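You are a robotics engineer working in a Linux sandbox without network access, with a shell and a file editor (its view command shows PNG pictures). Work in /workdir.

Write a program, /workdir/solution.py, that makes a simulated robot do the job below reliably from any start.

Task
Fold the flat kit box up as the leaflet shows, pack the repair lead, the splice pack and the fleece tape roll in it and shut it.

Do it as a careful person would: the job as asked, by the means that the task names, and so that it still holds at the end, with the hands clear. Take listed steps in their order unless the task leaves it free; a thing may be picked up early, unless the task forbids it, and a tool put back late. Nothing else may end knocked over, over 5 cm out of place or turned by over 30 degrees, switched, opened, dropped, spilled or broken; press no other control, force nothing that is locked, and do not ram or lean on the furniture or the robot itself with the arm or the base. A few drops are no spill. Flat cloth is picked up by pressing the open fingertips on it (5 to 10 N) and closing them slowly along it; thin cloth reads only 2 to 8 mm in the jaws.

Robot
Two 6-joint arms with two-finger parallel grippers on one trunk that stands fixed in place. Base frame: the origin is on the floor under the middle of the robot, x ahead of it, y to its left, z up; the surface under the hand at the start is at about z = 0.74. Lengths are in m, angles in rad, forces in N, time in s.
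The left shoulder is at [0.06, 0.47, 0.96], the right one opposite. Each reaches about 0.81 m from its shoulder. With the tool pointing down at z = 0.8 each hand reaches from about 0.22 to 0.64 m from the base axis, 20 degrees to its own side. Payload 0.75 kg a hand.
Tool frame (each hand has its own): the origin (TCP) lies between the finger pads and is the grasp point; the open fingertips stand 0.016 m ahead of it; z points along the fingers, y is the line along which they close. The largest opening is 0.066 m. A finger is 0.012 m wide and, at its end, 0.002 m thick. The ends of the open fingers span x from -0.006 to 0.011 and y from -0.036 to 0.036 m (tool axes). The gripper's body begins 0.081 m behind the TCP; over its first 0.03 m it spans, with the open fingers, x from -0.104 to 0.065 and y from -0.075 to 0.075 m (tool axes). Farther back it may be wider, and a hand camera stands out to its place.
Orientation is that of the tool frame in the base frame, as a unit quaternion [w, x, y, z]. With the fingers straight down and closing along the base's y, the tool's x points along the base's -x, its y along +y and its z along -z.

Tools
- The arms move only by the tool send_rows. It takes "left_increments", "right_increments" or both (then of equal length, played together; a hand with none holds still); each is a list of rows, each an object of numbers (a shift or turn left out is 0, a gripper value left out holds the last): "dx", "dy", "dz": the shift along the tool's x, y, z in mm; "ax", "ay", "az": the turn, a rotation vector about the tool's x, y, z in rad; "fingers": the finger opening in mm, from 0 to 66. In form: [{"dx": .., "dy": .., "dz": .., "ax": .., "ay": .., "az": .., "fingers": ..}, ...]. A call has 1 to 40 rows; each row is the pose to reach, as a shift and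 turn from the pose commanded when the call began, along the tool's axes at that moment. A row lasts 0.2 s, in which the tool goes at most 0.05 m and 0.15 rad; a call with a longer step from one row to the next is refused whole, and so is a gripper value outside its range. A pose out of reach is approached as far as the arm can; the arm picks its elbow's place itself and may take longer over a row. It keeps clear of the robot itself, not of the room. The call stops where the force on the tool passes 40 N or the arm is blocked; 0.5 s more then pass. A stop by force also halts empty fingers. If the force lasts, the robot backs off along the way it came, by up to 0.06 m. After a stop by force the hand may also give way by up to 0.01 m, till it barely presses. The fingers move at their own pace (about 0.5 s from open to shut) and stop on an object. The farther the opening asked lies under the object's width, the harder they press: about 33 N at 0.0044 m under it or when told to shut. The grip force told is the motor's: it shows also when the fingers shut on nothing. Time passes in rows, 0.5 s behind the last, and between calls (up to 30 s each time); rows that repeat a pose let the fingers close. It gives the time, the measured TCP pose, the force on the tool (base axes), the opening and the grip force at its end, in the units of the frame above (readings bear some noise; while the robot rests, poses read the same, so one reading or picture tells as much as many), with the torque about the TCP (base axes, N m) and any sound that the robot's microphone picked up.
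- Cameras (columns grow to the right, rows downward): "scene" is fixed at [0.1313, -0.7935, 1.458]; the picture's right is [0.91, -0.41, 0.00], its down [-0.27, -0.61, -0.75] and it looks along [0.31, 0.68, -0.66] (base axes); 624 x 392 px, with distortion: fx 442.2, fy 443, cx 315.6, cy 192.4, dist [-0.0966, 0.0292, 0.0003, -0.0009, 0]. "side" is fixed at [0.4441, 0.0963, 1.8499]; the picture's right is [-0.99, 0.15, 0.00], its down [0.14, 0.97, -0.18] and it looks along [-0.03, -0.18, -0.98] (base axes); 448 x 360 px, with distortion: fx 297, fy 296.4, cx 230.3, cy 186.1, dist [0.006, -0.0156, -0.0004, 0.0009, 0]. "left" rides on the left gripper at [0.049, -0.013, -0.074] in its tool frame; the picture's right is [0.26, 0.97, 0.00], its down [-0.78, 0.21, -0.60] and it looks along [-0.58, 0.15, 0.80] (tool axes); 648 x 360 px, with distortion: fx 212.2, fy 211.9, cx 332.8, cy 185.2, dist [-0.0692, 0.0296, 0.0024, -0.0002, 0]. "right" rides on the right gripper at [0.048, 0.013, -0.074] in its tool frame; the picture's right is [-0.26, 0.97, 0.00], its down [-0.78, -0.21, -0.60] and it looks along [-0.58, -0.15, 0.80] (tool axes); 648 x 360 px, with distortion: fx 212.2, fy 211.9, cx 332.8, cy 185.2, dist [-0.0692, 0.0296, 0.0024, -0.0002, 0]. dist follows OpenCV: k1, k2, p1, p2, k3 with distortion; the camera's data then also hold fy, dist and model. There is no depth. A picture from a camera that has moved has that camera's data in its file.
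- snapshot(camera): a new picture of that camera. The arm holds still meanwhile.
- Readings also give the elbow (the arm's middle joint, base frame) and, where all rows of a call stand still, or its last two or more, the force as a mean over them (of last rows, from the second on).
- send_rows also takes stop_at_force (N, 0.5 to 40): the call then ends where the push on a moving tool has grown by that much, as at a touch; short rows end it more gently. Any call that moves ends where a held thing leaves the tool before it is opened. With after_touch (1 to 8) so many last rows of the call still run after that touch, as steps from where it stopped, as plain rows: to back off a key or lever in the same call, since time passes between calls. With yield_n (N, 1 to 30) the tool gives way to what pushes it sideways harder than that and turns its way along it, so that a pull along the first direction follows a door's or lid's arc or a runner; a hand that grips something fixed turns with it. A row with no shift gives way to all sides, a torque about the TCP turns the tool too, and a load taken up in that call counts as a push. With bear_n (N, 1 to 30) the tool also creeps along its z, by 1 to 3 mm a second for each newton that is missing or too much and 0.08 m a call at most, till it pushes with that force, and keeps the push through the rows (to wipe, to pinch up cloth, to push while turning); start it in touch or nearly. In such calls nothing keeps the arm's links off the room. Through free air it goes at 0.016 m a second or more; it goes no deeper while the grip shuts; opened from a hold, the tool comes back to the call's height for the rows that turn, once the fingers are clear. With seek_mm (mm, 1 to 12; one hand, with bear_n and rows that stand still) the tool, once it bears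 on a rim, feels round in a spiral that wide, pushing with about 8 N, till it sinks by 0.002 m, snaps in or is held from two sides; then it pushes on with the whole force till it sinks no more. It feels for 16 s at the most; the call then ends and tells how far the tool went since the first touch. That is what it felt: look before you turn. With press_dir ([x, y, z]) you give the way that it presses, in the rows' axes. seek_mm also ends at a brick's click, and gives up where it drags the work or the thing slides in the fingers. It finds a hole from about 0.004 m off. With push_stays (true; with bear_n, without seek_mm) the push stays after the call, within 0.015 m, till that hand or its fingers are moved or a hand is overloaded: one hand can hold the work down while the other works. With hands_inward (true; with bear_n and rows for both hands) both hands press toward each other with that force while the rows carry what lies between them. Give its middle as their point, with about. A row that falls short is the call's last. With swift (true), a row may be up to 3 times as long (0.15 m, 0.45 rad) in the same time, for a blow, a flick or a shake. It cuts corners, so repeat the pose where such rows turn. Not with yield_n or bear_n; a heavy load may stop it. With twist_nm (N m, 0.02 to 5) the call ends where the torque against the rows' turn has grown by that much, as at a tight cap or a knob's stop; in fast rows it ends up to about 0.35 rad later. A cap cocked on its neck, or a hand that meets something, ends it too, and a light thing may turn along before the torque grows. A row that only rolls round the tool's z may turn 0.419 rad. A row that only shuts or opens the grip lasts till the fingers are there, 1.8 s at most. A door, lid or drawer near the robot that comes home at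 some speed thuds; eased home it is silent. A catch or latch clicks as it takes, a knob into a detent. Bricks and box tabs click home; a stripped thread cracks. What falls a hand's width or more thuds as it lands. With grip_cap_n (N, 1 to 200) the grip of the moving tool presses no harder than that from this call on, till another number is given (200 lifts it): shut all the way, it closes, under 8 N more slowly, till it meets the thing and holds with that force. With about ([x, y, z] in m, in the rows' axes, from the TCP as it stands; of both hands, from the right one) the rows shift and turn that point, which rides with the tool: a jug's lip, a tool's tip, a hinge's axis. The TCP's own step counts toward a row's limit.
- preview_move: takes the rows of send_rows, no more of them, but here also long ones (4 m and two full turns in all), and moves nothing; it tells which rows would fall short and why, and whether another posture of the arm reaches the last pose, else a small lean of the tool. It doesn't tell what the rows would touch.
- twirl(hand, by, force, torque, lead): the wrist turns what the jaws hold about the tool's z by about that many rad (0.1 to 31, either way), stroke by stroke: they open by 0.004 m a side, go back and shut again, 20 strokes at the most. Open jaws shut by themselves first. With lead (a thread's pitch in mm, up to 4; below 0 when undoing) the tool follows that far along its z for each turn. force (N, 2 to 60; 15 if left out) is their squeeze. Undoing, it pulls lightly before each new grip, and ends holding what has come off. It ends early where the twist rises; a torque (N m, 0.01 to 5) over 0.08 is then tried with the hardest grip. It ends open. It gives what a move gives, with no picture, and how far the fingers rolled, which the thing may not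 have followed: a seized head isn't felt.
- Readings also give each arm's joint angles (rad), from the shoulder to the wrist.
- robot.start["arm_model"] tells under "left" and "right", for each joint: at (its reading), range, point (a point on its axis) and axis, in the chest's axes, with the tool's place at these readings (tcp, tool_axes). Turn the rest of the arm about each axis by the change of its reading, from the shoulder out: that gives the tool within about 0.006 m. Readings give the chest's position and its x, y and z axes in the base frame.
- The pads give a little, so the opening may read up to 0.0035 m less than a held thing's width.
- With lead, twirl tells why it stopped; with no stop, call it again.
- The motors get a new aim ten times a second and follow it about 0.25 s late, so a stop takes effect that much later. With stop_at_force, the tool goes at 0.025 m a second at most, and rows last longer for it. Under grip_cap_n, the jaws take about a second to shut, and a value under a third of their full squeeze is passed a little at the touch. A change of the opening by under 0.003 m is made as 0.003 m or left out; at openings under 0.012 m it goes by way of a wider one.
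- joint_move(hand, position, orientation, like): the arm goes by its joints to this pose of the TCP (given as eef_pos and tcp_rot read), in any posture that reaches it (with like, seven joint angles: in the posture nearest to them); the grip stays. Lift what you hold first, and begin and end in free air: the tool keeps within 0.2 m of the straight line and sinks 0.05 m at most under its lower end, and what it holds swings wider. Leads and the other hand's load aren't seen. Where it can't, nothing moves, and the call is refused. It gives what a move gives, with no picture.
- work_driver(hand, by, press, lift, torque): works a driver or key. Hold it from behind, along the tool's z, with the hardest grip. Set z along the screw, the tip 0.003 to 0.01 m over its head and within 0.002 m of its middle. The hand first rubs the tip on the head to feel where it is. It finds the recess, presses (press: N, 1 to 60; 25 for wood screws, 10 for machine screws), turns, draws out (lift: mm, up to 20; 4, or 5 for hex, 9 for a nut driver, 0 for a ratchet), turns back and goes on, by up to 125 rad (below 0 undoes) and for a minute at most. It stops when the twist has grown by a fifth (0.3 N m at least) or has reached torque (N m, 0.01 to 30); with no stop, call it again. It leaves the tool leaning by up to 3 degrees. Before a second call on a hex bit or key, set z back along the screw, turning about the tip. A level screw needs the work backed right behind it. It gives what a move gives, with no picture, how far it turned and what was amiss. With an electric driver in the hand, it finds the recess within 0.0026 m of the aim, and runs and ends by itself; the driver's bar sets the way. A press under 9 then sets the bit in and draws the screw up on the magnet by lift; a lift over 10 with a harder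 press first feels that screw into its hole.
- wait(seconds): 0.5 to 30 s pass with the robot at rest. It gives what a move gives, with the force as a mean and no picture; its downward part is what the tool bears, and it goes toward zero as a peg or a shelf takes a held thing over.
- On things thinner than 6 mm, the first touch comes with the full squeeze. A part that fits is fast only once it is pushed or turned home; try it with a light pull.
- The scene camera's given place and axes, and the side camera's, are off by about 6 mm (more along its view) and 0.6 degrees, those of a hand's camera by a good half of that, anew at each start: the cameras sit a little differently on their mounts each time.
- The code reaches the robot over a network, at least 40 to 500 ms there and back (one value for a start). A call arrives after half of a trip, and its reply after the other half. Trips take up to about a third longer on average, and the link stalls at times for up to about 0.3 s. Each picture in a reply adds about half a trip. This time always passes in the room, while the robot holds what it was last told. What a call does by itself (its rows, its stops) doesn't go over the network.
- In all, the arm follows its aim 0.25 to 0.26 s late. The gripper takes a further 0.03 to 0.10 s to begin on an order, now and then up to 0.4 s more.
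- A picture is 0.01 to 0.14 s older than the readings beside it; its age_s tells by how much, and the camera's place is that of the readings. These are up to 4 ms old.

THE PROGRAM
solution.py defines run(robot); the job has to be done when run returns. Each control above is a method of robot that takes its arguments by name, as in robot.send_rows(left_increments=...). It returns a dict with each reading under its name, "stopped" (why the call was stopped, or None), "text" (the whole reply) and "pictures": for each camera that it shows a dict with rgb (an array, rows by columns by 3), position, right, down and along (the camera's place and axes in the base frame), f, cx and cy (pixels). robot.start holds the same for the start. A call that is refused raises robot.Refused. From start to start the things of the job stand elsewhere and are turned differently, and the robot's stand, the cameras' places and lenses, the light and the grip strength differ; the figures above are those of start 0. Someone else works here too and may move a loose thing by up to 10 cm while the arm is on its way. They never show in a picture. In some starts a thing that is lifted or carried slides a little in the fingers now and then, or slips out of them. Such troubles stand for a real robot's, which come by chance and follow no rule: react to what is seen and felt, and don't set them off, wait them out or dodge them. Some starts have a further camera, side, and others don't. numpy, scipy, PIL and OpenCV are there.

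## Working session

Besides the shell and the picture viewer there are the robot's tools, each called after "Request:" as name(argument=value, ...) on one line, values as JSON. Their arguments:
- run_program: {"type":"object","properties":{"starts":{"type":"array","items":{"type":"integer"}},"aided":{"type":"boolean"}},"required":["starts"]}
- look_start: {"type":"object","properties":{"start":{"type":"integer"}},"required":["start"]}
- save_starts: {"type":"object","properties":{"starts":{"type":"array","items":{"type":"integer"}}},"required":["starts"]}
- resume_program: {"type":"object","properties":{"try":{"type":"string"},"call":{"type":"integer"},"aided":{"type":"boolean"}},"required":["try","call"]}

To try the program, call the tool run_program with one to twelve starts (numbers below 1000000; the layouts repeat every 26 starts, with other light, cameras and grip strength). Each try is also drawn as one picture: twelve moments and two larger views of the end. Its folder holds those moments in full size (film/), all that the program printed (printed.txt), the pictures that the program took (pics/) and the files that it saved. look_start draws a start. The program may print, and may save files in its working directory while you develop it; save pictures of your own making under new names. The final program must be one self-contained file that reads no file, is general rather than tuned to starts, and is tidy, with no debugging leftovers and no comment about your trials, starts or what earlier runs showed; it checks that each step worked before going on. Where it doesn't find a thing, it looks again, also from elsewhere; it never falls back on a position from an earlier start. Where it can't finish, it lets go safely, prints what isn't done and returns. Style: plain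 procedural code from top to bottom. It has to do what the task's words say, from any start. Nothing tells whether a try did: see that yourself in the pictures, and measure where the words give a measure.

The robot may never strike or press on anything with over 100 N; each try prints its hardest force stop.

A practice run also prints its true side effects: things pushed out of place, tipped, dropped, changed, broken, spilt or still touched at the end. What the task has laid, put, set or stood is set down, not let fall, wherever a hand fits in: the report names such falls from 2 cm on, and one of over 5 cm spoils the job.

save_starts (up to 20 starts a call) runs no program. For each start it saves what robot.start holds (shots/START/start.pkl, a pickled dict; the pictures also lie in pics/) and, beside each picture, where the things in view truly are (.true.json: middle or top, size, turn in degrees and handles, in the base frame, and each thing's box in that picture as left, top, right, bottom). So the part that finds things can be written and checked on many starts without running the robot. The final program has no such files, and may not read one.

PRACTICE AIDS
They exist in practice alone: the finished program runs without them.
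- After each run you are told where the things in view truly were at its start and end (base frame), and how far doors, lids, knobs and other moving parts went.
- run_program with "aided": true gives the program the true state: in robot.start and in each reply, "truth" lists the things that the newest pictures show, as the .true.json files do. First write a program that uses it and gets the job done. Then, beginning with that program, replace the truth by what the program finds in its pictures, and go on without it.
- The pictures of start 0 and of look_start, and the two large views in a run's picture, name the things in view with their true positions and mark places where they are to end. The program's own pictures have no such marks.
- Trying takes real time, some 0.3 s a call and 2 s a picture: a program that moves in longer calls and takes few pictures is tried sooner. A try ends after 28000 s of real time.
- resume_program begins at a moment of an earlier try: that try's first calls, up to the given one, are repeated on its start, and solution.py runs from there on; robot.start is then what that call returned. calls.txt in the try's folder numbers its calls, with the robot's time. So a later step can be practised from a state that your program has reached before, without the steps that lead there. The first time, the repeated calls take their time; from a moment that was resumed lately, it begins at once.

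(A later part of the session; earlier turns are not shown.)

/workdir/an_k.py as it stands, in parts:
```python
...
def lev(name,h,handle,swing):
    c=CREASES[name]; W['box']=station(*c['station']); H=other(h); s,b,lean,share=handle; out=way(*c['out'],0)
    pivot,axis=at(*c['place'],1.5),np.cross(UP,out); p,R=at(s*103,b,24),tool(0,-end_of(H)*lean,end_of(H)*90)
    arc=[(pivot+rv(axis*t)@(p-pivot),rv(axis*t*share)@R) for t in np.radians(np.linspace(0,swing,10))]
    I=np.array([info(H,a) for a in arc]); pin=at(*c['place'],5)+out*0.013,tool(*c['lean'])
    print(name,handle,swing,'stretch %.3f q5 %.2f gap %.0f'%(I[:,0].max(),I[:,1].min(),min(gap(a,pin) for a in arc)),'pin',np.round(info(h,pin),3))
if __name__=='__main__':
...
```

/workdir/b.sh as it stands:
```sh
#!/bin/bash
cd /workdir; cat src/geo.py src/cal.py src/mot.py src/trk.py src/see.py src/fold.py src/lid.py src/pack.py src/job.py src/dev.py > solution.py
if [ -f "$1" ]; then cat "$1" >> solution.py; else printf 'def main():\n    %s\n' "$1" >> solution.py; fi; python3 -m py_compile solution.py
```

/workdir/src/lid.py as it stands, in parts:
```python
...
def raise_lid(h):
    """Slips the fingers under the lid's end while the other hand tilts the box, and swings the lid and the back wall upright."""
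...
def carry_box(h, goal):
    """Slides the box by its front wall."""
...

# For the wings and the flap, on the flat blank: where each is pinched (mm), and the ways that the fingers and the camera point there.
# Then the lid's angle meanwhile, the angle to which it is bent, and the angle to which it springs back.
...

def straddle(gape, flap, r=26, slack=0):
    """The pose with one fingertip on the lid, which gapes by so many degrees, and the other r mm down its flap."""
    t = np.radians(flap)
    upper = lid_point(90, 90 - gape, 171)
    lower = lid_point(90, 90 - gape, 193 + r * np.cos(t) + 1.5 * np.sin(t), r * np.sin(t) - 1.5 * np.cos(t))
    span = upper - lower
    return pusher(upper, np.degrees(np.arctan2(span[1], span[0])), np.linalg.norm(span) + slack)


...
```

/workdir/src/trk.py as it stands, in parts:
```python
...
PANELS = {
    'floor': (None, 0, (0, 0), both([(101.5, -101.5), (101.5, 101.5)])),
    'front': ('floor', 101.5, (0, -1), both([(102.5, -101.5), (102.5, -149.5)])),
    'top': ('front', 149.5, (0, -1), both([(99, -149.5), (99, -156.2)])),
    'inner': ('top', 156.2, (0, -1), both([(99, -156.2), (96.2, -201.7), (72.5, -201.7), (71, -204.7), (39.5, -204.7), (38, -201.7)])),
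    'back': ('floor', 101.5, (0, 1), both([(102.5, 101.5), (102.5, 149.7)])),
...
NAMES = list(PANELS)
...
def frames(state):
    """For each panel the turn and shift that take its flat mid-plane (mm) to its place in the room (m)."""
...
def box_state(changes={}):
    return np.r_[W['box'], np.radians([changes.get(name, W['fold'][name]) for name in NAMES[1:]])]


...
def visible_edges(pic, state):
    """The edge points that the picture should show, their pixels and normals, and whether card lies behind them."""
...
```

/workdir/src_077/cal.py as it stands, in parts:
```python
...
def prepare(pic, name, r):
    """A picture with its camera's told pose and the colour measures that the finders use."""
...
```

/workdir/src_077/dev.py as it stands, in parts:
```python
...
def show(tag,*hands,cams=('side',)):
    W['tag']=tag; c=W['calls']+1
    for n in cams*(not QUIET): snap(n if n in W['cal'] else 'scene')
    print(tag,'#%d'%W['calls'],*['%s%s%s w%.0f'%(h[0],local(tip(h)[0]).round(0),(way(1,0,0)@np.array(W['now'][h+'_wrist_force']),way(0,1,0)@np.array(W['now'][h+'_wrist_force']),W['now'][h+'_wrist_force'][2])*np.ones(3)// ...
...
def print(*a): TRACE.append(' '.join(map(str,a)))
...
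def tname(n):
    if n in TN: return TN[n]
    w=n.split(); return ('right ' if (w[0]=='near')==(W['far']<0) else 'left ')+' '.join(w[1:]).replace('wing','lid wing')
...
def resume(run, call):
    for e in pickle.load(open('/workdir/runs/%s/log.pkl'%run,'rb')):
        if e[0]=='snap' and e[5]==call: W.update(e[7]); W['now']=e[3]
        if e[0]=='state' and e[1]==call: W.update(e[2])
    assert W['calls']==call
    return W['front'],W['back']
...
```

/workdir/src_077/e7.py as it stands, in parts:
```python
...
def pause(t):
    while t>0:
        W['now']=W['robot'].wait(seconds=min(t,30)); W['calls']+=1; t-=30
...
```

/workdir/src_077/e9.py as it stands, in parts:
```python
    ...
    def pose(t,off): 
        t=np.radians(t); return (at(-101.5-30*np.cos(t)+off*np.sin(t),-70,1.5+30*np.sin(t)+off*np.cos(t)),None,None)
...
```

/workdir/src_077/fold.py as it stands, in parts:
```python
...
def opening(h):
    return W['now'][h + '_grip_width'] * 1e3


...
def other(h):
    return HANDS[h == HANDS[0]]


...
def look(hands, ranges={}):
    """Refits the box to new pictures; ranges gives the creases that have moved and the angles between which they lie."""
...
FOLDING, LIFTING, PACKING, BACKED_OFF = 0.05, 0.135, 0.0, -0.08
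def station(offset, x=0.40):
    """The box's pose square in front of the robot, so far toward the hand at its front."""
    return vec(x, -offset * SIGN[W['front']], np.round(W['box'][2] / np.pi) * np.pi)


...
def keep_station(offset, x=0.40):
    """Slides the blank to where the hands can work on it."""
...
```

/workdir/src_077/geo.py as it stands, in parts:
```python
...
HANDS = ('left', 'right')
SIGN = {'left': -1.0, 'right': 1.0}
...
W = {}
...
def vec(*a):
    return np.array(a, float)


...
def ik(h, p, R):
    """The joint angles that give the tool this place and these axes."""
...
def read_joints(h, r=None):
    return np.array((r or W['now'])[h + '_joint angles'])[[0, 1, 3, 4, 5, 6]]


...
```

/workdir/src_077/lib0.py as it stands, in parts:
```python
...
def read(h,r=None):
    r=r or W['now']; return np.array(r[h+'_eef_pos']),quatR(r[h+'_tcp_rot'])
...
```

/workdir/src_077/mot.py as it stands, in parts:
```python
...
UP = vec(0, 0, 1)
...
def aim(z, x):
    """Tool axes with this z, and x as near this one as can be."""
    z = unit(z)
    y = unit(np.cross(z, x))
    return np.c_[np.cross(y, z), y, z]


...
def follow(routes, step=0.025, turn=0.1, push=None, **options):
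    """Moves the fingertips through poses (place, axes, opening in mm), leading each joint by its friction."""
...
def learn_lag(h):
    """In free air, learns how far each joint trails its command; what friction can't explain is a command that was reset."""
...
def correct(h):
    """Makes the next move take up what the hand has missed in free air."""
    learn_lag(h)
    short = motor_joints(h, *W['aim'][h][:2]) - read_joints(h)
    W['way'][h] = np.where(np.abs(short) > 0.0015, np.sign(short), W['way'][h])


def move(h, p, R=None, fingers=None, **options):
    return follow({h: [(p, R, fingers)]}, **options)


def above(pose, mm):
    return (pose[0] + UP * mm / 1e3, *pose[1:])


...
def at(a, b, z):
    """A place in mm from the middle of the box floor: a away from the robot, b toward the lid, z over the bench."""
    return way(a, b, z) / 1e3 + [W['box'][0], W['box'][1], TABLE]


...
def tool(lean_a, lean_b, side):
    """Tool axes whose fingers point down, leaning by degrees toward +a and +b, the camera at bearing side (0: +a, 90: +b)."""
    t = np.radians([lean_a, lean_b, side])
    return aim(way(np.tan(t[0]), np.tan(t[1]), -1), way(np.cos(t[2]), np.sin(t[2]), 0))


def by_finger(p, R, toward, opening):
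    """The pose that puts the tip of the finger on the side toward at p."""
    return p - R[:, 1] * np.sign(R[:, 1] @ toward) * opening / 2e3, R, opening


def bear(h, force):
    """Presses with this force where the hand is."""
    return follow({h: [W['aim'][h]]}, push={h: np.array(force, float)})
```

```bash
cd /workdir && python3 - <<'E'
s=open('src/lid.py').read()
a=s.index('# For the wings and the flap, on'); b=s.index('def straddle')
s=s[:a]+'''# For the wings and the flap: where each is pinched and the way the fingers point there, on the flat blank (mm), the angle
# to which it is swung, and the box's turn meanwhile, which brings it into the hand's reach.
LID_FLAPS = {'far wing': ((124, 310), (-0.35, -0.94), 130, 0),
             'near wing': ((-124, 310), (0.35, -0.94), 130, 0.32),
             'flap': ((0, 358), (0, -1), 105, 0)}


def pinch(name, angle, spot=None):
    """The pose that holds a wing or the flap by its faces, when it stands at this angle."""
    turn, shift = (part[NAMES.index(name)] for part in frames(box_state({name: angle})))
    return turn @ vec(*(spot or LID_FLAPS[name][0]), 0) + shift, aim(turn @ vec(*LID_FLAPS[name][1], 0), -turn[:, 0]), 0


def clamp(name, angle, slack=0):
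    """The pose with one finger under the lid, and the other across the edge of a wing that stands at this angle."""
    tilt = np.radians(np.clip((140 - angle) * 0.7, 0, 30))
    edge, R = pinch(name, angle, (137.3 * PANELS[name][2][0], 316))[0], pinch(name, -np.degrees(tilt))[1]
    width = (40.3 * np.sin(np.radians(angle)) + 3 + 9 * np.sin(tilt)) / np.cos(tilt)
    p = by_finger(edge + R[:, 2] * 0.01, R, UP, width - 3)[0]
    return p, R, min(width + slack, 66)


def drawn_back(pose, mm, width):
    return pose[0] - pose[1][:, 2] * mm / 1e3, pose[1], width


def reach_in(h, pose, width):
    """Brings the open fingers to a pose along their own direction."""
    follow({h: [above(drawn_back(pose, 80, width), 20), drawn_back(pose, 45, width)]}, 0.04, 0.14)
    correct(h)
    move(h, *pose[:2], step=0.012)
    correct(h)


def draw_out(h, width):
    follow({h: [drawn_back(W['aim'][h], mm, width) for mm in (0, 0, 0, 80)]})


def bend_in(h, name):
    """Takes a wing or the flap of the raised lid between the fingers, and swings it over about its crease."""
    start, top = W['fold'][name], LID_FLAPS[name][2]
    reach_in(h, pinch(name, start), 60)
    follow({h: [pinch(name, start)] * 4}, grip_cap_n=200)
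    show('pinch', h, other(h))
    if 1 < opening(h) < 5:
        follow({h: [pinch(name, angle) for angle in np.linspace(start, top, 16)]}, step=0.01)
        show('swing', h, other(h))
        pause(10)
        follow({h: [pinch(name, angle) for angle in np.linspace(top, top * 0.58, 6)]}, step=0.01)
    draw_out(h, 30)
    show('free', h, other(h))


def crimp(h, name):
    """Squeezes a standing wing far over toward the lid, so that it springs back to a right angle."""
    start = W['fold'][name]
    reach_in(h, clamp(name, start), 66)
    show('in', h, other(h))
    for part in np.array_split(np.linspace(start, 157, 16), 4):
        follow({h: [clamp(name, angle) for angle in part]}, step=0.004, turn=0.06)
        show('crimp %d' % part[-1], h, other(h))
    pause(10)
    follow({h: [clamp(name, angle) for angle in np.linspace(157, 90, 8)]}, step=0.008)
    draw_out(h, 66)
    show('free', h, other(h))


def view_lid(h, ranges):
    """Looks along the raised lid from beyond its end."""
    follow({h: [(at(0, 300, 290), tool(0, -25, 120), 66)]}, 0.04, 0.14)
    learn_lag(h)
    return look([h], ranges)


'''+s[b:]
open('src/lid.py','w').write(s)
E
cat > src/t4.py <<'E'
def main():
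    holder,h=resume('069_start107',332)
    keep_station(FOLDING)
    raise_lid(h)
    follow({h: [(at(0, 460, 200), None, None)]})
    W['fold']['back']=36
    for name in LID_FLAPS:
        carry_box(holder, station(0.0)+[0,0,SIGN[h]*LID_FLAPS[name][3]])
        bear(holder,-UP*8)
        view_lid(h,{'back': (20, 55), 'lid': (-6, 10)})
        bend_in(h,name)
        view_lid(h,{'back': (20, 55), name: (0, 110)})
        if name!='flap':
            crimp(h,name)
            view_lid(h,{'back': (20, 55), name: (0, 110)})
        bear(holder,UP*0)
    show('end',h,holder)
E
./b.sh src/t4.py
cat > tw.sh <<'E'
#!/bin/bash
cut -c1-230 runs/$1/trace.txt | sed 's/Ffe=[0-9]* //; s/Nfe=[0-9]* //; s/[FN]s=[0-9]* //g; s/fw=[0-9]* //; s/in=[0-9]* //; s/top=[0-9]* //; s/[FN]be=[0-9]* //g; s/\.//g; s/  */ /g'
E
chmod +x tw.sh
```

```text
(no output)
```

Request:
resume_program(try="069_start107", call=332, aided=true)

```text
start 107: the program ran to its end; ended at 724 s after 115 calls; force stops 0; side effects: kit box front is still touched; kit box inner is still touched; picture: runs/079_start107/film.png
truly, at the start (base frame, m): flat kit box middle [0.447, 0.177, 0.741], turned 166.0 degrees; repair lead middle [0.337, 0.4, 0.75], turned 61.0 degrees; flat kit box inside top [0.447, 0.175, 0.743], turned 166.0 degrees; splice pack middle [0.569, 0.456, 0.751], turned 167.0 degrees; fleece tape roll middle [0.436, -0.308, 0.749], turned 92.0 degrees; flat kit box right lid wing middle [0.275, -0.038, 0.741], turned to 0.0 degrees (shut 90.0, open 0.0); flat kit box right back ear middle [0.296, 0.085, 0.741], turned to 0.0 degrees (shut 90.0, open 0.0); flat kit box right front ear middle [0.355, 0.33, 0.741], turned to -0.0 degrees (shut 90.0, open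 0.0); flat kit box lid middle [0.389, -0.063, 0.741], turned to 0.0 degrees (shut 90.0, open 0.0); flat kit box back wall middle [0.417, 0.054, 0.741], turned to -0.0 degrees (shut 90.0, open 0.0); flat kit box inner wall middle [0.49, 0.352, 0.741], turned to 0.0 degrees (shut 90.0, open 0.0); flat kit box lid flap middle [0.361, -0.175, 0.741], turned to 0.0 degrees (shut 90.0, open 0.0); flat kit box wall top middle [0.483, 0.325, 0.741], turned to -0.0 degrees (shut 90.0, open 0.0); flat kit box right side middle [0.325, 0.206, 0.741], turned to 0.0 degrees (shut 90.0, open 0.0); flat kit box front wall middle [0.477, 0.299, 0.741], turned to -0.0 degrees (shut 90.0, open 0.0); flat kit box left lid wing middle [0.501, -0.093, 0.741], turned to 0.0 degrees (shut 90.0, open 0.0)
truly, at the end (base frame, m): flat kit box middle [0.401, 0.001, 0.742], turned -179.0 degrees; repair lead middle [0.359, 0.46, 0.75], turned 1.0 degrees; flat kit box inside top [0.401, 0.0, 0.744], turned -179.0 degrees; splice pack middle [0.569, 0.456, 0.751], turned 167.0 degrees; fleece tape roll middle [0.441, -0.419, 0.749], turned 69.0 degrees; flat kit box inner wall middle [0.4, 0.096, 0.768], turned to 96.4 degrees (shut 90.0, open 0.0); flat kit box front wall middle [0.399, 0.103, 0.767], turned to 89.5 degrees (shut 90.0, open 0.0); flat kit box wall top middle [0.399, 0.099, 0.791], turned to 84.1 degrees (shut 90.0, open 0.0); flat kit box left side middle [0.502, 0.002, 0.767], turned to 90.1 degrees (shut 90.0, open 0.0); flat kit box right side middle [0.299, 0.0, 0.766], turned to 89.7 degrees (shut 90.0, open 0.0); flat kit box lid flap middle [0.404, -0.304, 0.89], turned to 58.8 degrees (shut 90.0, open 0.0); flat kit box left back ear middle [0.476, -0.093, 0.766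], turned to 96.2 degrees (shut 90.0, open 0.0); flat kit box right back ear middle [0.327, -0.098, 0.766], turned to 90.7 degrees (shut 90.0, open 0.0); flat kit box back wall middle [0.402, -0.121, 0.755], turned to 33.5 degrees (shut 90.0, open 0.0); flat kit box lid middle [0.403, -0.222, 0.819], turned to -1.1 degrees (shut 90.0, open 0.0); flat kit box left lid wing middle [0.505, -0.214, 0.836], turned to 75.9 degrees (shut 90.0, open 0.0)
truly, parts that move: flat kit box right lid wing turns from 90 (shut) to 0 (open) degrees: 0 at the start, 0 to 0.3 on the way, 0.2 at the end; flat kit box right back ear turns from 90 (shut) to 0 (open) degrees: 0 at the start, 0 to 91 on the way, 90.7 at the end; flat kit box right front ear turns from 90 (shut) to 0 (open) degrees: -0 at the start, -0 to 89.9 on the way, 89.6 at the end; flat kit box lid turns from 90 (shut) to 0 (open) degrees: 0 at the start, -4.9 to 14.2 on the way, -1.1 at the end; flat kit box back wall turns from 90 (shut) to 0 (open) degrees: -0 at the start, -0 to 90.6 on the way, 33.5 at the end; flat kit box inner wall turns from 90 (shut) to 0 (open) degrees: 0 at the start, 0 to 100 on the way, 96.4 at the end; flat kit box lid flap turns from 90 (shut) to 0 (open) degrees: 0 at the start, -4.4 to 102.4 on the way, 58.8 at the end; flat kit box wall top turns from 90 (shut) to 0 (open) degrees: -0 at the start, -0 to 84.2 on the way, 84.1 at the end
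```

```bash
cd /workdir && ./tw.sh 079_start107
```

```text
fit #343 q079 400 50 1796 d2 1 -04
 front #352 w83 g27 F8
under #355 r[ 2 345 31][-9 2 6] w50 l[ 1 -102 15][10 6 -8] w8 Flw=1 |399 53 766 180 t13
lid #358 r[ 2 289 165][ -1 1 -10] w50 l[ 0 -97 13][-10 -10 2] w8 Flw=1 flap=2 lid=14 |398 48 744 -180 t2
lid #360 r[ 3 75 210][-9 9 3] w50 l[ -0 -98 12][-8 -8 4] w8 Flw=1 bw=90 flap=2 lid=11 |398 49 742 180 t1
lid #363 r[ -0 418 146][ -2 -2 -10] w50 l[ 1 -97 13][-4 -4 5] w8 bw=37 flap=1 |398 48 741 180 t0
fit #368 q072 399 0 1799 d1 1 -01 ba 38/36 li -3/-1
pinch #372 r[120 266 120][-4 -4 -9] w2 l[ 1 -97 13][ 2 0 14] w8 bw=35 flap=1 lid=-1 |398 -1 743 -180 t1
swing #374 r[ 79 258 140][16 -4 -6] w2 l[ 1 -97 13][-1 0 13] w8 Flw=128 bw=37 flap=-4 lid=-5 |396 -2 746 179 t3
free #378 r[108 301 207][-1 -2 -8] w30 l[ 0 -96 13][ 0 0 13] w8 Flw=75 bw=35 flap=-1 lid=-2 |396 -2 741 180 t0
fit #380 q047 399 -1 1796 d3 1 -04 ba 54/35 fawi 2/75
in #383 r[130 224 159][21 -3 -3] w66 l[ -0 -98 13][ 0 0 14] w8 Flw=76 bw=35 flap=-1 lid=-2 |396 -2 741 180 t0
crimp 32 #385 r[120 218 169][21 -3 -3] w34 l[ -0 -98 12][ 0 0 13] w8 Flw=76 bw=35 flap=-1 lid=-2 |396 -2 741 180 t0
crimp 74 #387 r[ 92 210 175][18 -5 -3] w54 l[ -0 -98 12][ 0 0 15] w8 Flw=76 bw=35 flap=-1 lid=-2 |396 -2 741 180 t0
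crimp 115 #389 r[ 69 212 175][ 1 -1 -8] w43 l[ -0 -98 12][ 0 0 13] w8 Flw=76 bw=35 flap=-1 lid=-2 |396 -2 741 180 t0
crimp 157 #391 r[ 56 220 168][17 -5 -3] w18 l[ -0 -98 12][ 0 0 14] w8 Flw=76 bw=35 flap=-1 lid=-2 |396 -2 741 180 t0
free #395 r[102 267 224][-18 1 -2] w66 l[ -0 -98 12][-1 0 14] w8 Flw=76 bw=35 flap=-1 lid=-2 |396 -2 741 180 t0
fit #397 q048 398 -1 1797 d2 1 -03 ba 54/35 fawi -1/76
fit #403 q025 407 -27 1985 d10 -25 -05 ba 58/35 li -21/-2
fit #403 q044 398 -1 1982 d1 1 -08 ba 52/35 li 2/-2
 resync [ 0 0 0 12 0 -10] #404 w599 g0 F5
pinch #407 r[-124 227 169][10 0 -5] w0 l[ 1 -98 13][-3 -5 13] w8 bw=35 flap=-1 lid=-2 |397 -2 741 -161 t0
free #409 r[-153 271 232][ 2 -2 -8] w30 l[ 1 -97 13][-1 -5 14] w8 bw=35 flap=-1 lid=-2 |397 -2 741 -161 t0
fit #411 q059 398 -1 1984 d1 1 -06 ba 38/35 newi 112/0
in #414 r[-74 248 141][-11 -2 4] w66 l[ 1 -97 13][-1 -2 14] w8 Flw=76 flap=-1 lid=-3 |397 -2 741 -161 t0
crimp 121 #416 r[-69 249 141][-1 1 -9] w40 l[ 1 -98 12][-1 -3 14] w8 Flw=76 flap=-1 lid=-3 |397 -2 741 -161 t0
crimp 133 #418 r[-65 251 140][-2 0 -8] w33 l[ 1 -98 12][ 0 -2 14] w8 Flw=76 bw=30 flap=-1 lid=-3 |397 -2 741 -161 t0
crimp 145 #420 r[-61 254 139][-11 -1 2] w26 l[ 1 -98 12][-1 -2 15] w8 Flw=76 bw=30 flap=-1 lid=-3 |397 -2 741 -161 t0
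crimp 157 #422 r[-56 255 137][-12 -5 2] w20 l[ 1 -98 12][-1 -2 14] w8 Flw=76 bw=30 flap=-1 lid=-3 |397 -2 741 -161 t0
free #426 r[-106 314 181][-1 -2 -9] w66 l[ 1 -97 13][ 0 0 14] w8 bw=30 flap=-1 lid=-3 |397 -2 741 -161 t0
fit #428 q070 398 1 1982 d1 3 -08 ba 30/30 newi 105/0
fit #433 q072 402 3 1803 d2 2 03 ba 32/30 li -1/-3
pinch #437 r[ -1 319 132][-2 -4 -5] w2 l[ 1 -97 13][ 4 6 13] w8 Flw=76 lid=-2 |400 1 743 -179 t1
swing #439 r[ 2 300 139][-11 12 2] w2 l[ 0 -97 12][ 3 4 12] w8 Flw=76 flap=102 |401 1 741 -179 t0
free #443 r[ -0 305 222][ 1 -1 -8] w30 l[ -0 -98 12][ 2 2 12] w8 Flw=76 flap=59 |400 2 741 -179 t0
fit #445 q045 401 1 1803 d1 -1 -07 ba 54/33 fl 0/59
end #447 r[ -0 297 291][-12 1 -6] w66 l[ 1 -99 14][-1 -2 -9] w8 Flw=76 bw=34 flap=59 lid=-1 |401 1 742 -179 t0
```

```bash
cd /workdir && cat > an_y.py <<'E'
import sys
exec(''.join(open('/workdir/src/%s.py'%n).read() for n in 'geo cal mot trk see fold lid pack job dev'.split()))
L=pickle.load(open('runs/%s/log.pkl'%sys.argv[1],'rb')); calls=list(map(int,sys.argv[2:])); ims=[]
for e in L:
    if e[0]=='snap' and e[5] in calls:
        W.update(e[7]); W['now']=e[3]; pic=prepare(e[2],e[1],e[3])
        for n in ('back','lid','flap','near wing','far wing'):
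            t=W['truth'].get(tname(n))
            if t: W['fold'][n]=t['now']
        im=np.ascontiguousarray(e[2]['rgb'][...,::-1]); _,o,uv,n,on=visible_edges(pic,box_state())
        for p,c in zip(uv,on): cv2.circle(im,tuple(p.round().astype(int)),1,(255,0,255) if c else (0,0,255),-1)
        ims.append(im)
while len(ims)%2: ims.append(0*ims[0])
cv2.imwrite('v/a.jpg',np.vstack([np.hstack(ims[i:i+2]) for i in range(0,len(ims),2)]))
E
python3 an_y.py 079_start107 380 411 433 445
```

```text
(no output)
```

View /workdir/v/a.jpg

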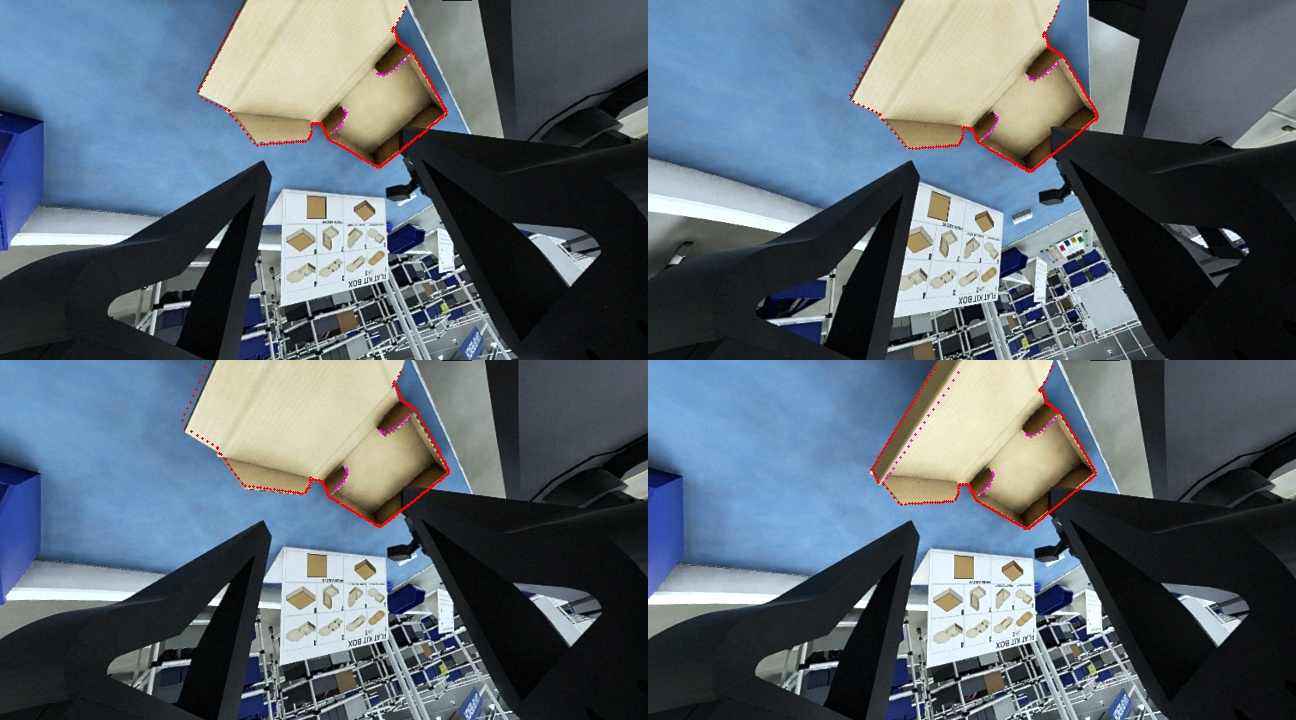

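```bash
cd /workdir && python3 - <<'E'
s=open('src/lid.py').read()
s=s.replace('''        follow({h: [pinch(name, angle) for angle in np.linspace(top, top * 0.58, 6)]}, step=0.01)
''','''        W['fold'][name] = top * 0.58
        follow({h: [pinch(name, angle) for angle in np.linspace(top, W['fold'][name], 6)]}, step=0.01)
''')
s=s.replace('''    follow({h: [clamp(name, angle) for angle in np.linspace(157, 90, 8)]}, step=0.008)
''','''    W['fold'][name] = 90
    follow({h: [clamp(name, angle) for angle in np.linspace(157, 90, 8)]}, step=0.008)
''')
s=s.replace("(at(0, 300, 290), tool(0, -25, 120), 66)","(at(0, 320, 280), tool(0, 6, 90), 66)")
open('src/lid.py','w').write(s)
E
cat > src/t4.py <<'E'
def main():
    holder,h=resume('069_start107',332)
    keep_station(FOLDING)
    raise_lid(h)
    follow({h: [(at(0, 460, 200), None, None)]})
    W['fold'].update(back=36,lid=-1.5)
    for name in LID_FLAPS:
        carry_box(holder, station(0.0)+[0,0,SIGN[h]*LID_FLAPS[name][3]])
        bear(holder,-UP*8)
        view_lid(h,{'back': (20, 50)})
        bend_in(h,name)
        view_lid(h,{'back': (20, 50), name: (0, 104)})
        if name!='flap':
            crimp(h,name)
            view_lid(h,{'back': (20, 50), name: (0, 104)})
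        bear(holder,UP*0)
    show('end',h,holder)
E
./b.sh src/t4.py
```

```text
(no output)
```

Request:
resume_program(try="069_start107", call=332, aided=true)

```text
start 107: the program ran to its end; ended at 753 s after 118 calls; force stops 0; side effects: kit box front is still touched; kit box inner is still touched; picture: runs/080_start107/film.png
truly, at the start (base frame, m): flat kit box middle [0.447, 0.177, 0.741], turned 166.0 degrees; repair lead middle [0.337, 0.4, 0.75], turned 61.0 degrees; flat kit box inside top [0.447, 0.175, 0.743], turned 166.0 degrees; splice pack middle [0.569, 0.456, 0.751], turned 167.0 degrees; fleece tape roll middle [0.436, -0.308, 0.749], turned 92.0 degrees; flat kit box right lid wing middle [0.275, -0.038, 0.741], turned to 0.0 degrees (shut 90.0, open 0.0); flat kit box right back ear middle [0.296, 0.085, 0.741], turned to 0.0 degrees (shut 90.0, open 0.0); flat kit box right front ear middle [0.355, 0.33, 0.741], turned to -0.0 degrees (shut 90.0, open 0.0); flat kit box lid middle [0.389, -0.063, 0.741], turned to 0.0 degrees (shut 90.0, open 0.0); flat kit box back wall middle [0.417, 0.054, 0.741], turned to -0.0 degrees (shut 90.0, open 0.0); flat kit box inner wall middle [0.49, 0.352, 0.741], turned to 0.0 degrees (shut 90.0, open 0.0); flat kit box lid flap middle [0.361, -0.175, 0.741], turned to 0.0 degrees (shut 90.0, open 0.0); flat kit box wall top middle [0.483, 0.325, 0.741], turned to -0.0 degrees (shut 90.0, open 0.0); flat kit box right side middle [0.325, 0.206, 0.741], turned to 0.0 degrees (shut 90.0, open 0.0); flat kit box front wall middle [0.477, 0.299, 0.741], turned to -0.0 degrees (shut 90.0, open 0.0); flat kit box left lid wing middle [0.501, -0.093, 0.741], turned to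 0.0 degrees (shut 90.0, open 0.0)
truly, at the end (base frame, m): flat kit box middle [0.4, 0.0, 0.742], turned -179.0 degrees; repair lead middle [0.359, 0.46, 0.75], turned 1.0 degrees; flat kit box inside top [0.4, -0.002, 0.744], turned -179.0 degrees; splice pack middle [0.569, 0.456, 0.751], turned 167.0 degrees; fleece tape roll middle [0.441, -0.419, 0.749], turned 69.0 degrees; flat kit box inner wall middle [0.399, 0.095, 0.768], turned to 95.1 degrees (shut 90.0, open 0.0); flat kit box front wall middle [0.398, 0.101, 0.767], turned to 89.5 degrees (shut 90.0, open 0.0); flat kit box wall top middle [0.398, 0.098, 0.791], turned to 85.4 degrees (shut 90.0, open 0.0); flat kit box left side middle [0.502, 0.002, 0.767], turned to 90.1 degrees (shut 90.0, open 0.0); flat kit box lid flap middle [0.406, -0.299, 0.898], turned to 58.7 degrees (shut 90.0, open 0.0); flat kit box right side middle [0.299, -0.002, 0.766], turned to 89.7 degrees (shut 90.0, open 0.0); flat kit box left back ear middle [0.477, -0.094, 0.766], turned to 96.2 degrees (shut 90.0, open 0.0); flat kit box right back ear middle [0.328, -0.1, 0.766], turned to 90.7 degrees (shut 90.0, open 0.0); flat kit box back wall middle [0.403, -0.122, 0.756], turned to 35.8 degrees (shut 90.0, open 0.0); flat kit box lid middle [0.405, -0.221, 0.824], turned to -0.8 degrees (shut 90.0, open 0.0); flat kit box left lid wing middle [0.509, -0.211, 0.84], turned to 66.6 degrees (shut 90.0, open 0.0)
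truly, parts that move: flat kit box right lid wing turns from 90 (shut) to 0 (open) degrees: 0 at the start, -0.1 to 128 on the way, 61.1 at the end; flat kit box right back ear turns from 90 (shut) to 0 (open) degrees: 0 at the start, 0 to 91 on the way, 90.7 at the end; flat kit box right front ear turns from 90 (shut) to 0 (open) degrees: -0 at the start, -0 to 89.9 on the way, 89.6 at the end; flat kit box lid turns from 90 (shut) to 0 (open) degrees: 0 at the start, -4.7 to 14.3 on the way, -0.8 at the end; flat kit box back wall turns from 90 (shut) to 0 (open) degrees: -0 at the start, -0 to 90.6 on the way, 35.8 at the end; flat kit box inner wall turns from 90 (shut) to 0 (open) degrees: 0 at the start, 0 to 100 on the way, 95.1 at the end; flat kit box lid flap turns from 90 (shut) to 0 (open) degrees: 0 at the start, -6 to 101.7 on the way, 58.7 at the end; flat kit box wall top turns from 90 (shut) to 0 (open) degrees: -0 at the start, -0 to 85.4 on the way, 85.4 at the end
```

```bash
cd /workdir && ./tw.sh 080_start107 | tail -n +7
```

```text
fit #368 q062 399 2 1802 d1 3 02 ba 37/37
pinch #372 r[119 266 124][ -1 -2 -10] w2 l[ 1 -97 13][ 5 5 13] w8 bw=35 flap=1 lid=-1 |398 -1 744 -180 t1
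swing #374 r[ 80 258 143][15 -3 -7] w2 l[ 0 -96 14][ 3 2 12] w9 Flw=129 bw=37 flap=-6 lid=-5 |395 -1 747 180 t3
free #378 r[110 301 213][ 0 -1 -9] w30 l[ -1 -96 13][ 1 1 13] w8 Flw=75 bw=36 flap=-1 lid=-2 |395 -1 741 -180 t0
fit #380 q071 398 3 1798 d3 4 -02 ba 35/36 fawi 73/75
in #383 r[ 89 260 122][16 0 -8] w66 l[ 0 -95 13][ 0 1 12] w8 Flw=75 bw=35 flap=-1 lid=-2 |395 -1 741 -180 t0
crimp 90 #385 r[ 82 261 130][17 0 -8] w54 l[ -1 -96 13][ 1 0 12] w8 Flw=78 bw=36 flap=-1 lid=-2 |393 -1 741 179 t0
crimp 112 #387 r[ 74 261 130][ 2 -1 -1] w47 l[ -1 -96 13][ 0 0 14] w8 Flw=96 bw=34 flap=-1 |392 -1 741 179 t0
crimp 134 #389 r[ 65 263 127][17 -3 -1] w38 l[ -1 -96 13][ 0 0 13] w8 Flw=115 bw=33 flap=-1 |392 -1 741 179 t0
crimp 157 #391 r[ 58 266 124][16 -3 0] w36 l[ -1 -96 13][ 1 0 13] w8 Flw=119 bw=31 flap=-1 lid=2 |390 -1 741 178 t0
free #395 r[103 331 160][-16 -4 2] w66 l[ -2 -95 13][ 0 0 12] w8 Flw=67 bw=37 flap=-1 lid=-2 |391 -1 741 179 t0
fit #397 q070 394 1 1784 d3 2 -06 ba 36/37 fawi 67/67
fit #402 q073 397 -0 1976 d1 1 -04 ba 35/35
pinch #406 r[-126 271 115][ 9 1 -3] w2 l[ 1 -97 13][-1 -5 15] w8 bw=35 flap=-1 lid=-2 |396 -1 742 -162 t0
swing #408 r[-77 260 136][-12 -4 0] w2 l[ 1 -97 13][-2 -3 14] w8 Flw=67 Nlw=127 flap=-1 lid=-2 |396 -2 743 -162 t1
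free #412 r[-109 308 206][ 0 -2 -8] w30 l[ 1 -97 13][-1 -1 14] w8 Nlw=75 bw=34 flap=-1 lid=-2 |396 -3 741 -162 t0
fit #414 q072 398 -1 1976 d2 2 -04 ba 34/34 newi 76/75
in #417 r[-91 262 129][1 2 3] w66 l[ 1 -97 13][ 0 0 14] w8 Flw=67 Nlw=75 flap=-1 lid=-2 |396 -3 741 -162 t0
crimp 92 #419 r[-77 264 129][-13 -2 5] w54 l[ 1 -97 13][ 0 -1 13] w8 Flw=67 Nlw=77 flap=-1 lid=-2 |398 -2 741 -161 t0
crimp 113 #421 r[-69 265 126][ 7 6 -8] w46 l[ 1 -97 13][-1 0 14] w8 Flw=67 Nlw=95 flap=-1 |398 -2 741 -161 t0
crimp 135 #423 r[-62 268 122][ 1 2 -8] w37 l[ 1 -97 13][-1 -1 15] w8 Flw=67 Nlw=113 bw=32 flap=-1 |398 -2 741 -161 t0
crimp 157 #425 r[-55 271 119][-14 -2 6] w36 l[ 1 -97 13][-1 -1 15] w8 Flw=67 Nlw=117 bw=29 flap=-1 lid=2 |400 -1 741 -160 t0
free #429 r[-107 332 156][ -1 -3 -10] w66 l[ 0 -98 13][ 1 0 15] w8 Nlw=61 bw=36 flap=-1 lid=-2 |398 -1 741 -161 t0
fit #431 q069 399 -0 1991 d1 1 01 ba 35/36 newi 62/61
fit #436 q071 402 2 1809 d3 2 -01 ba 35/36
pinch #440 r[ -2 313 142][12 1 -1] w2 l[ -0 -97 12][ 2 2 13] w8 Flw=67 Nlw=61 lid=-2 |399 0 741 -179 t0
swing #442 r[ 2 290 152][-12 13 3] w2 l[ 1 -97 12][ 1 1 12] w8 Flw=67 Nlw=61 flap=101 |400 0 741 -179 t0
free #446 r[ 1 293 233][ 2 -2 -7] w30 l[ 1 -97 12][ 0 1 12] w8 Flw=67 Nlw=61 flap=59 |400 1 741 -179 t0
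fit #448 q080 402 1 1810 d2 -0 -00 ba 36/36 fl 55/59
end #450 r[ -1 320 283][ 2 -1 -7] w66 l[ 1 -97 14][-1 -1 -9] w8 Flw=67 bw=36 flap=59 |400 0 742 -179 t0
```

```bash
cd /workdir && python3 - <<'E'
s=open('src/lid.py').read()
a=s.index('def clamp'); b=s.index('def drawn_back')
s=s[:a]+'''def clamp(name, angle, slack, inset=27):
    """The pose with one fingertip under the lid, inset mm from a wing's crease, and the other on that wing's edge."""
    across, height = inset + 40.3 * np.cos(np.radians(angle)), 40.3 * np.sin(np.radians(angle)) + 2
    tilt = max(np.arctan2(across - 2, height + 3), 0.14)
    width = across * np.sin(tilt) + (height + 6 * np.sin(tilt)) * np.cos(tilt)
    spot = pinch('lid', W['fold']['lid'], ((97 - inset) * PANELS[name][2][0], 305, -1.5 - 6 * np.sin(tilt)), name)[0]
    return *by_finger(spot, pinch(name, -np.degrees(tilt))[1], -UP, width)[:2], min(width + slack, 66)


'''+s[b:]
s=s.replace("    spot = pinch('lid', W['fold']['lid'], ((97 - inset) * PANELS[name][2][0], 305, -1.5 - 6 * np.sin(tilt)), name)[0]","    spot = pinch(name, 0, ((97 - inset) * PANELS[name][2][0], 305, -1.5 - 6 * np.sin(tilt)))[0]")
s=s.replace("vec(*(spot or LID_FLAPS[name][0]), 0)","vec(*(spot or LID_FLAPS[name][0]))").replace("((124, 310), (-0.35, -0.94), 130","((126, 310, 0), (-0.35, -0.94), 132").replace("((-124, 310), (0.35, -0.94), 130","((-126, 310, 0), (0.35, -0.94), 132").replace("((0, 358),","((0, 358, 0),")
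a=s.index('def crimp'); b=s.index('def view_lid')
s=s[:a]+'''def crimp(h, name):
    """Squeezes a standing wing far over toward the lid, so that it springs back to a right angle."""
    start = W['fold'][name]
    reach_in(h, clamp(name, start, 30, 8), 66)
    follow({h: [clamp(name, start, 30, inset) for inset in (14, 20, 27)]}, step=0.008)
    show('in', h, other(h))
    for part in np.array_split(np.linspace(start, 157, 16), 4):
        follow({h: [clamp(name, angle, -2) for angle in part]}, step=0.004, turn=0.06)
        show('crimp %d' % part[-1], h, other(h))
    pause(10)
    W['fold'][name] = 90
    follow({h: [clamp(name, angle, (157 - angle) / 4) for angle in np.linspace(157, 100, 8)]}, step=0.008)
    draw_out(h, 66)
    show('free', h, other(h))


'''+s[b:]
open('src/lid.py','w').write(s)
E
./b.sh src/t4.py
```

```text
(no output)
```

Request:
resume_program(try="069_start107", call=332, aided=true)

```text
start 107: the program ran to its end; ended at 757 s after 121 calls; force stops 0; side effects: kit box front is still touched; kit box inner is still touched; picture: runs/081_start107/film.png
truly, at the start (base frame, m): flat kit box middle [0.447, 0.177, 0.741], turned 166.0 degrees; repair lead middle [0.337, 0.4, 0.75], turned 61.0 degrees; flat kit box inside top [0.447, 0.175, 0.743], turned 166.0 degrees; splice pack middle [0.569, 0.456, 0.751], turned 167.0 degrees; fleece tape roll middle [0.436, -0.308, 0.749], turned 92.0 degrees; flat kit box right lid wing middle [0.275, -0.038, 0.741], turned to 0.0 degrees (shut 90.0, open 0.0); flat kit box right back ear middle [0.296, 0.085, 0.741], turned to 0.0 degrees (shut 90.0, open 0.0); flat kit box right front ear middle [0.355, 0.33, 0.741], turned to -0.0 degrees (shut 90.0,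 open 0.0); flat kit box lid middle [0.389, -0.063, 0.741], turned to 0.0 degrees (shut 90.0, open 0.0); flat kit box back wall middle [0.417, 0.054, 0.741], turned to -0.0 degrees (shut 90.0, open 0.0); flat kit box inner wall middle [0.49, 0.352, 0.741], turned to 0.0 degrees (shut 90.0, open 0.0); flat kit box lid flap middle [0.361, -0.175, 0.741], turned to 0.0 degrees (shut 90.0, open 0.0); flat kit box wall top middle [0.483, 0.325, 0.741], turned to -0.0 degrees (shut 90.0, open 0.0); flat kit box right side middle [0.325, 0.206, 0.741], turned to 0.0 degrees (shut 90.0, open 0.0); flat kit box front wall middle [0.477, 0.299, 0.741], turned to -0.0 degrees (shut 90.0, open 0.0); flat kit box left lid wing middle [0.501, -0.093, 0.741], turned to 0.0 degrees (shut 90.0, open 0.0)
truly, at the end (base frame, m): flat kit box middle [0.406, -0.006, 0.76], turned 180.0 degrees; repair lead middle [0.359, 0.46, 0.75], turned 1.0 degrees; flat kit box inside top [0.406, -0.007, 0.761], turned 180.0 degrees; splice pack middle [0.569, 0.456, 0.751], turned 167.0 degrees; fleece tape roll middle [0.441, -0.419, 0.749], turned 69.0 degrees; flat kit box front wall middle [0.405, 0.097, 0.783], turned to 89.5 degrees (shut 90.0, open 0.0); flat kit box inner wall middle [0.405, 0.09, 0.784], turned to 96.9 degrees (shut 90.0, open 0.0); flat kit box wall top middle [0.405, 0.094, 0.807], turned to 83.7 degrees (shut 90.0, open 0.0); flat kit box lid flap middle [0.403, -0.314, 0.904], turned to 59.8 degrees (shut 90.0, open 0.0); flat kit box left side middle [0.507, -0.005, 0.786], turned to 90.1 degrees (shut 90.0, open 0.0); flat kit box right side middle [0.304, -0.005, 0.782], turned to 89.7 degrees (shut 90.0, open 0.0); flat kit box left back ear middle [0.48, -0.101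, 0.787], turned to 96.2 degrees (shut 90.0, open 0.0); flat kit box right back ear middle [0.331, -0.103, 0.784], turned to 90.7 degrees (shut 90.0, open 0.0); flat kit box lid middle [0.404, -0.231, 0.836], turned to -1.1 degrees (shut 90.0, open 0.0); flat kit box left lid wing middle [0.505, -0.225, 0.855], turned to 77.3 degrees (shut 90.0, open 0.0); flat kit box back wall middle [0.405, -0.128, 0.774], turned to 30.7 degrees (shut 90.0, open 0.0)
truly, parts that move: flat kit box right lid wing turns from 90 (shut) to 0 (open) degrees: 0 at the start, 0 to 130.7 on the way, 77.3 at the end; flat kit box right back ear turns from 90 (shut) to 0 (open) degrees: 0 at the start, 0 to 91 on the way, 90.7 at the end; flat kit box right front ear turns from 90 (shut) to 0 (open) degrees: -0 at the start, -0 to 89.9 on the way, 89.6 at the end; flat kit box lid turns from 90 (shut) to 0 (open) degrees: 0 at the start, -5.3 to 14.4 on the way, -1.1 at the end; flat kit box back wall turns from 90 (shut) to 0 (open) degrees: -0 at the start, -0.1 to 90.6 on the way, 30.7 at the end; flat kit box inner wall turns from 90 (shut) to 0 (open) degrees: 0 at the start, 0 to 100.2 on the way, 96.9 at the end; flat kit box lid flap turns from 90 (shut) to 0 (open) degrees: 0 at the start, -4.3 to 102.1 on the way, 59.8 at the end; flat kit box wall top turns from 90 (shut) to 0 (open) degrees: -0 at the start, -0 to 84 on the way, 83.7 at the end
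```

```bash
cd /workdir && ./tw.sh 081_start107 | tail -n +7
```

```text
fit #368 q064 398 3 1797 d1 2 -03 ba 37/37
pinch #372 r[122 266 122][21 -5 -3] w2 l[ 1 -96 12][-3 -6 10] w8 bw=36 flap=1 lid=-1 |396 0 742 180 t0
swing #374 r[ 77 258 144][15 -5 -7] w2 l[ 1 -95 12][-2 -2 12] w8 Flw=131 bw=38 flap=-4 lid=-5 |394 -1 746 179 t3
free #378 r[109 301 216][ 0 -1 -7] w30 l[ 0 -95 11][ 0 -1 12] w8 Flw=77 bw=36 flap=-1 lid=-2 |394 -1 741 179 t0
fit #380 q069 395 0 1793 d1 1 03 ba 35/36 fawi 77/77
in #384 r[ 87 259 130][15 -1 -8] w66 l[ 2 -98 11][ 0 -1 11] w8 Flw=77 bw=36 flap=-1 lid=-2 |394 -1 741 180 t0
crimp 93 #386 r[ 81 258 130][ 0 -2 -8] w50 l[ 2 -98 11][-1 0 12] w8 Flw=96 bw=35 flap=-1 lid=-1 |394 -1 742 180 t0
crimp 114 #388 r[ 75 259 130][12 -2 -9] w40 l[ 2 -98 11][ 0 0 10] w8 Flw=117 bw=35 flap=-1 lid=-2 |395 -1 742 180 t0
crimp 135 #390 r[ 71 262 125][ 2 -1 3] w35 l[ 2 -98 11][ 0 0 11] w8 Flw=123 bw=33 flap=-1 |394 -1 741 179 t0
crimp 157 #392 r[ 70 264 121][ 3 -1 4] w35 l[ 2 -98 11][ 0 -1 12] w8 Flw=124 bw=29 flap=-1 lid=3 |394 -1 741 179 t0
free #396 r[104 328 165][-16 -3 3] w66 l[ 2 -98 11][-1 -1 12] w8 Flw=77 bw=34 flap=-1 |394 -1 741 180 t0
fit #398 q069 397 1 1793 d3 2 -07 ba 34/34 fawi 78/77
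fit #403 q073 399 -0 1981 d2 1 01 ba 34/34
pinch #407 r[-126 275 112][ 7 3 -3] w2 l[ 1 -97 12][ 0 0 13] w8 bw=34 flap=-1 lid=-2 |397 -1 742 -162 t0
swing #409 r[-75 263 135][-14 -5 -1] w2 l[ 2 -97 12][ 0 0 12] w8 Flw=77 Nlw=130 flap=-1 lid=-2 |397 -2 743 -161 t1
free #413 r[-109 312 203][ 1 -1 -9] w30 l[ 1 -97 11][-3 -7 11] w8 Nlw=76 bw=33 flap=-1 lid=-1 |397 -2 741 -162 t0
fit #415 q074 399 -1 1980 d2 1 -00 ba 33/33 newi 78/76
in #419 r[-85 264 129][-10 -4 4] w66 l[ 1 -97 11][-2 -3 13] w8 Flw=77 Nlw=76 flap=-1 lid=-1 |397 -2 741 -162 t0
crimp 93 #421 r[-79 265 126][ 9 8 -7] w50 l[ 1 -98 11][-2 -3 14] w8 Flw=77 Nlw=96 flap=-1 |397 -2 741 -162 t0
crimp 114 #424 r[-74 266 122][ 2 5 -1] w40 l[ 1 -99 11][2 4 3] w8 Flw=77 Nlw=115 flap=-1 |396 -1 741 -162 t0
crimp 135 #426 r[-67 268 121][-10 -6 4] w36 l[ 1 -98 11][2 5 2] w8 Flw=77 Nlw=121 bw=32 flap=-1 |398 -1 742 -161 t0
crimp 157 #428 r[-67 270 118][-9 -5 5] w36 l[ 1 -98 11][3 6 2] w8 Flw=77 Nlw=121 bw=30 flap=-1 |398 -1 742 -161 t0
 call 430 right hand out of reach, approached as far as the arm can: row 1 (row 1: the arm can't take that pose from this posture; short by 00 m and 007 rad)
free #432 r[-90 335 152][-2 -2 -9] w66 l[ 1 -98 12][ 0 -1 0] w8 Nlw=77 bw=33 flap=-1 lid=-4 |399 -2 742 -161 t0
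 resync [ 3 0 61 0 -32 0] #433 w660 g0 F5
fit #434 q074 399 0 1987 d1 2 -03 ba 31/33 newi 77/77
 resync [ 2 -40 8 -3 -14 0] #438 w660 g0 F14
fit #439 q062 404 6 1811 d3 8 11 ba 29/33
pinch #443 r[ 1 327 119][-4 -1 3] w2 l[ 2 -92 16][-3 -3 2] w8 Flw=77 Nlw=77 lid=-3 |400 -1 745 180 t1
swing #445 r[ 9 309 129][-11 15 4] w2 l[ 4 -95 15][-2 -5 3] w8 Flw=77 Nlw=77 flap=102 |404 3 743 -179 t1
free #449 r[ 4 312 210][ 0 -1 -9] w30 l[ 3 -95 13][-3 -5 2] w8 Flw=77 Nlw=77 flap=60 lid=-1 |400 3 742 180 t0
fit #451 q081 402 5 1798 d2 3 -02 ba 30/31 fl 57/60
end #453 r[ 12 315 282][ 2 -2 -8] w66 l[ 6 -89 28][ 4 4 -9] w8 Flw=77 bw=31 flap=60 lid=-1 |406 -5 760 180 t1
```

```bash
cd /workdir && python3 - <<'E'
exec(''.join(open('/workdir/src/%s.py'%n).read() for n in 'geo cal mot'.split()))
L=pickle.load(open('runs/081_start107/log.pkl','rb'))
for e in L:
    if e[0]=='move' and e[4] in (421,422,423,429,430,431):
        r=e[2]; print(e[4],r['stopped'],[l for l in r['text'].split('\n') if not l.startswith(('left','right_','clock','chest','right j','right e'))],'L',r['left_eef_pos'],r['left_wrist_force'],'Rq',read_joints('right',r),'cmd',ik('right',*e[1]['right']),r['right_grip_width'])
E
```

```text
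422 stopped in row 8 (right hand): the held thing left the tool; the commanded pose is now the measured one ['stopped in row 8 (right hand): the held thing left the tool; the commanded pose is now the measured one'] L [0.3712, 0.0975, 0.7696] [-5.4, 6.8, -0.7] Rq [ 0.    0.41  2.15  1.38  1.16 -1.25] cmd [ 0.02  0.39  2.15  1.37  1.14 -1.26] 0.04
423 None [] L [0.3714, 0.0983, 0.7691] [3.8, -3.0, 3.6] Rq [ 0.01  0.41  2.15  1.38  1.15 -1.25] cmd [ 0.02  0.39  2.15  1.37  1.14 -1.26] 0.04
430 None ["right hand out of reach, approached as far as the arm can: row 1 (row 1: the arm can't take that pose from this posture; short by 0.0 m and 0.07 rad)"] L [0.3715, 0.0971, 0.7701] [-0.3, 0.3, 2.4] Rq [-0.    0.44  2.12  1.37  1.14 -1.12] cmd [-0.01  0.45  2.12  1.4   1.24 -1.48] 0.0341
431 None [] L [0.3715, 0.0971, 0.77] [0.3, 0.1, 0.3] Rq [-0.2   0.35  2.1   1.18  1.29 -1.08] cmd [-0.2   0.32  2.08  1.17  1.3  -1.03] 0.066
```

```bash
cd /workdir && python3 - <<'E'
import glob
exec(''.join(open('/workdir/src/%s.py'%n).read() for n in 'geo cal mot'.split()))
n=0
for d in sorted(glob.glob('runs/06[4-9]_*/log.pkl')):
    try: L=[e for e in pickle.load(open(d,'rb')) if e[0]=='move']
    except Exception: continue
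    for a,b in zip(L,L[1:]):
        r=b[2]
        if r['stopped'] or 'out of reach' in r['text']:
            for h in HANDS:
                if np.allclose(a[1][h][0],b[1][h][0]) and np.linalg.norm(a[1][h][0]-read(h,a[2])[0])>0.012:
                    nxt=L[min(L.index(b)+1,len(L)-1)] if 0 else b
                    n+=1
                    if n<26: print(d[5:17],b[4],h,(r['stopped'] or 'reach')[17:62],'gap %.0f'%(1e3*np.linalg.norm(a[1][h][0]-read(h,a[2])[0])),a[2][h+'_wrist_force'],r[h+'_wrist_force'],'moved %.1f'%(1e3*np.linalg.norm(read(h,r)[0]-read(h,a[2])[0])))
print(n)
E
```

```text
069_start104 130 right (left hand): the force on the tool passed its gap 14 [6.3, 3.5, -1.7] [-3.5, -2.2, -0.9] moved 0.4
1
```

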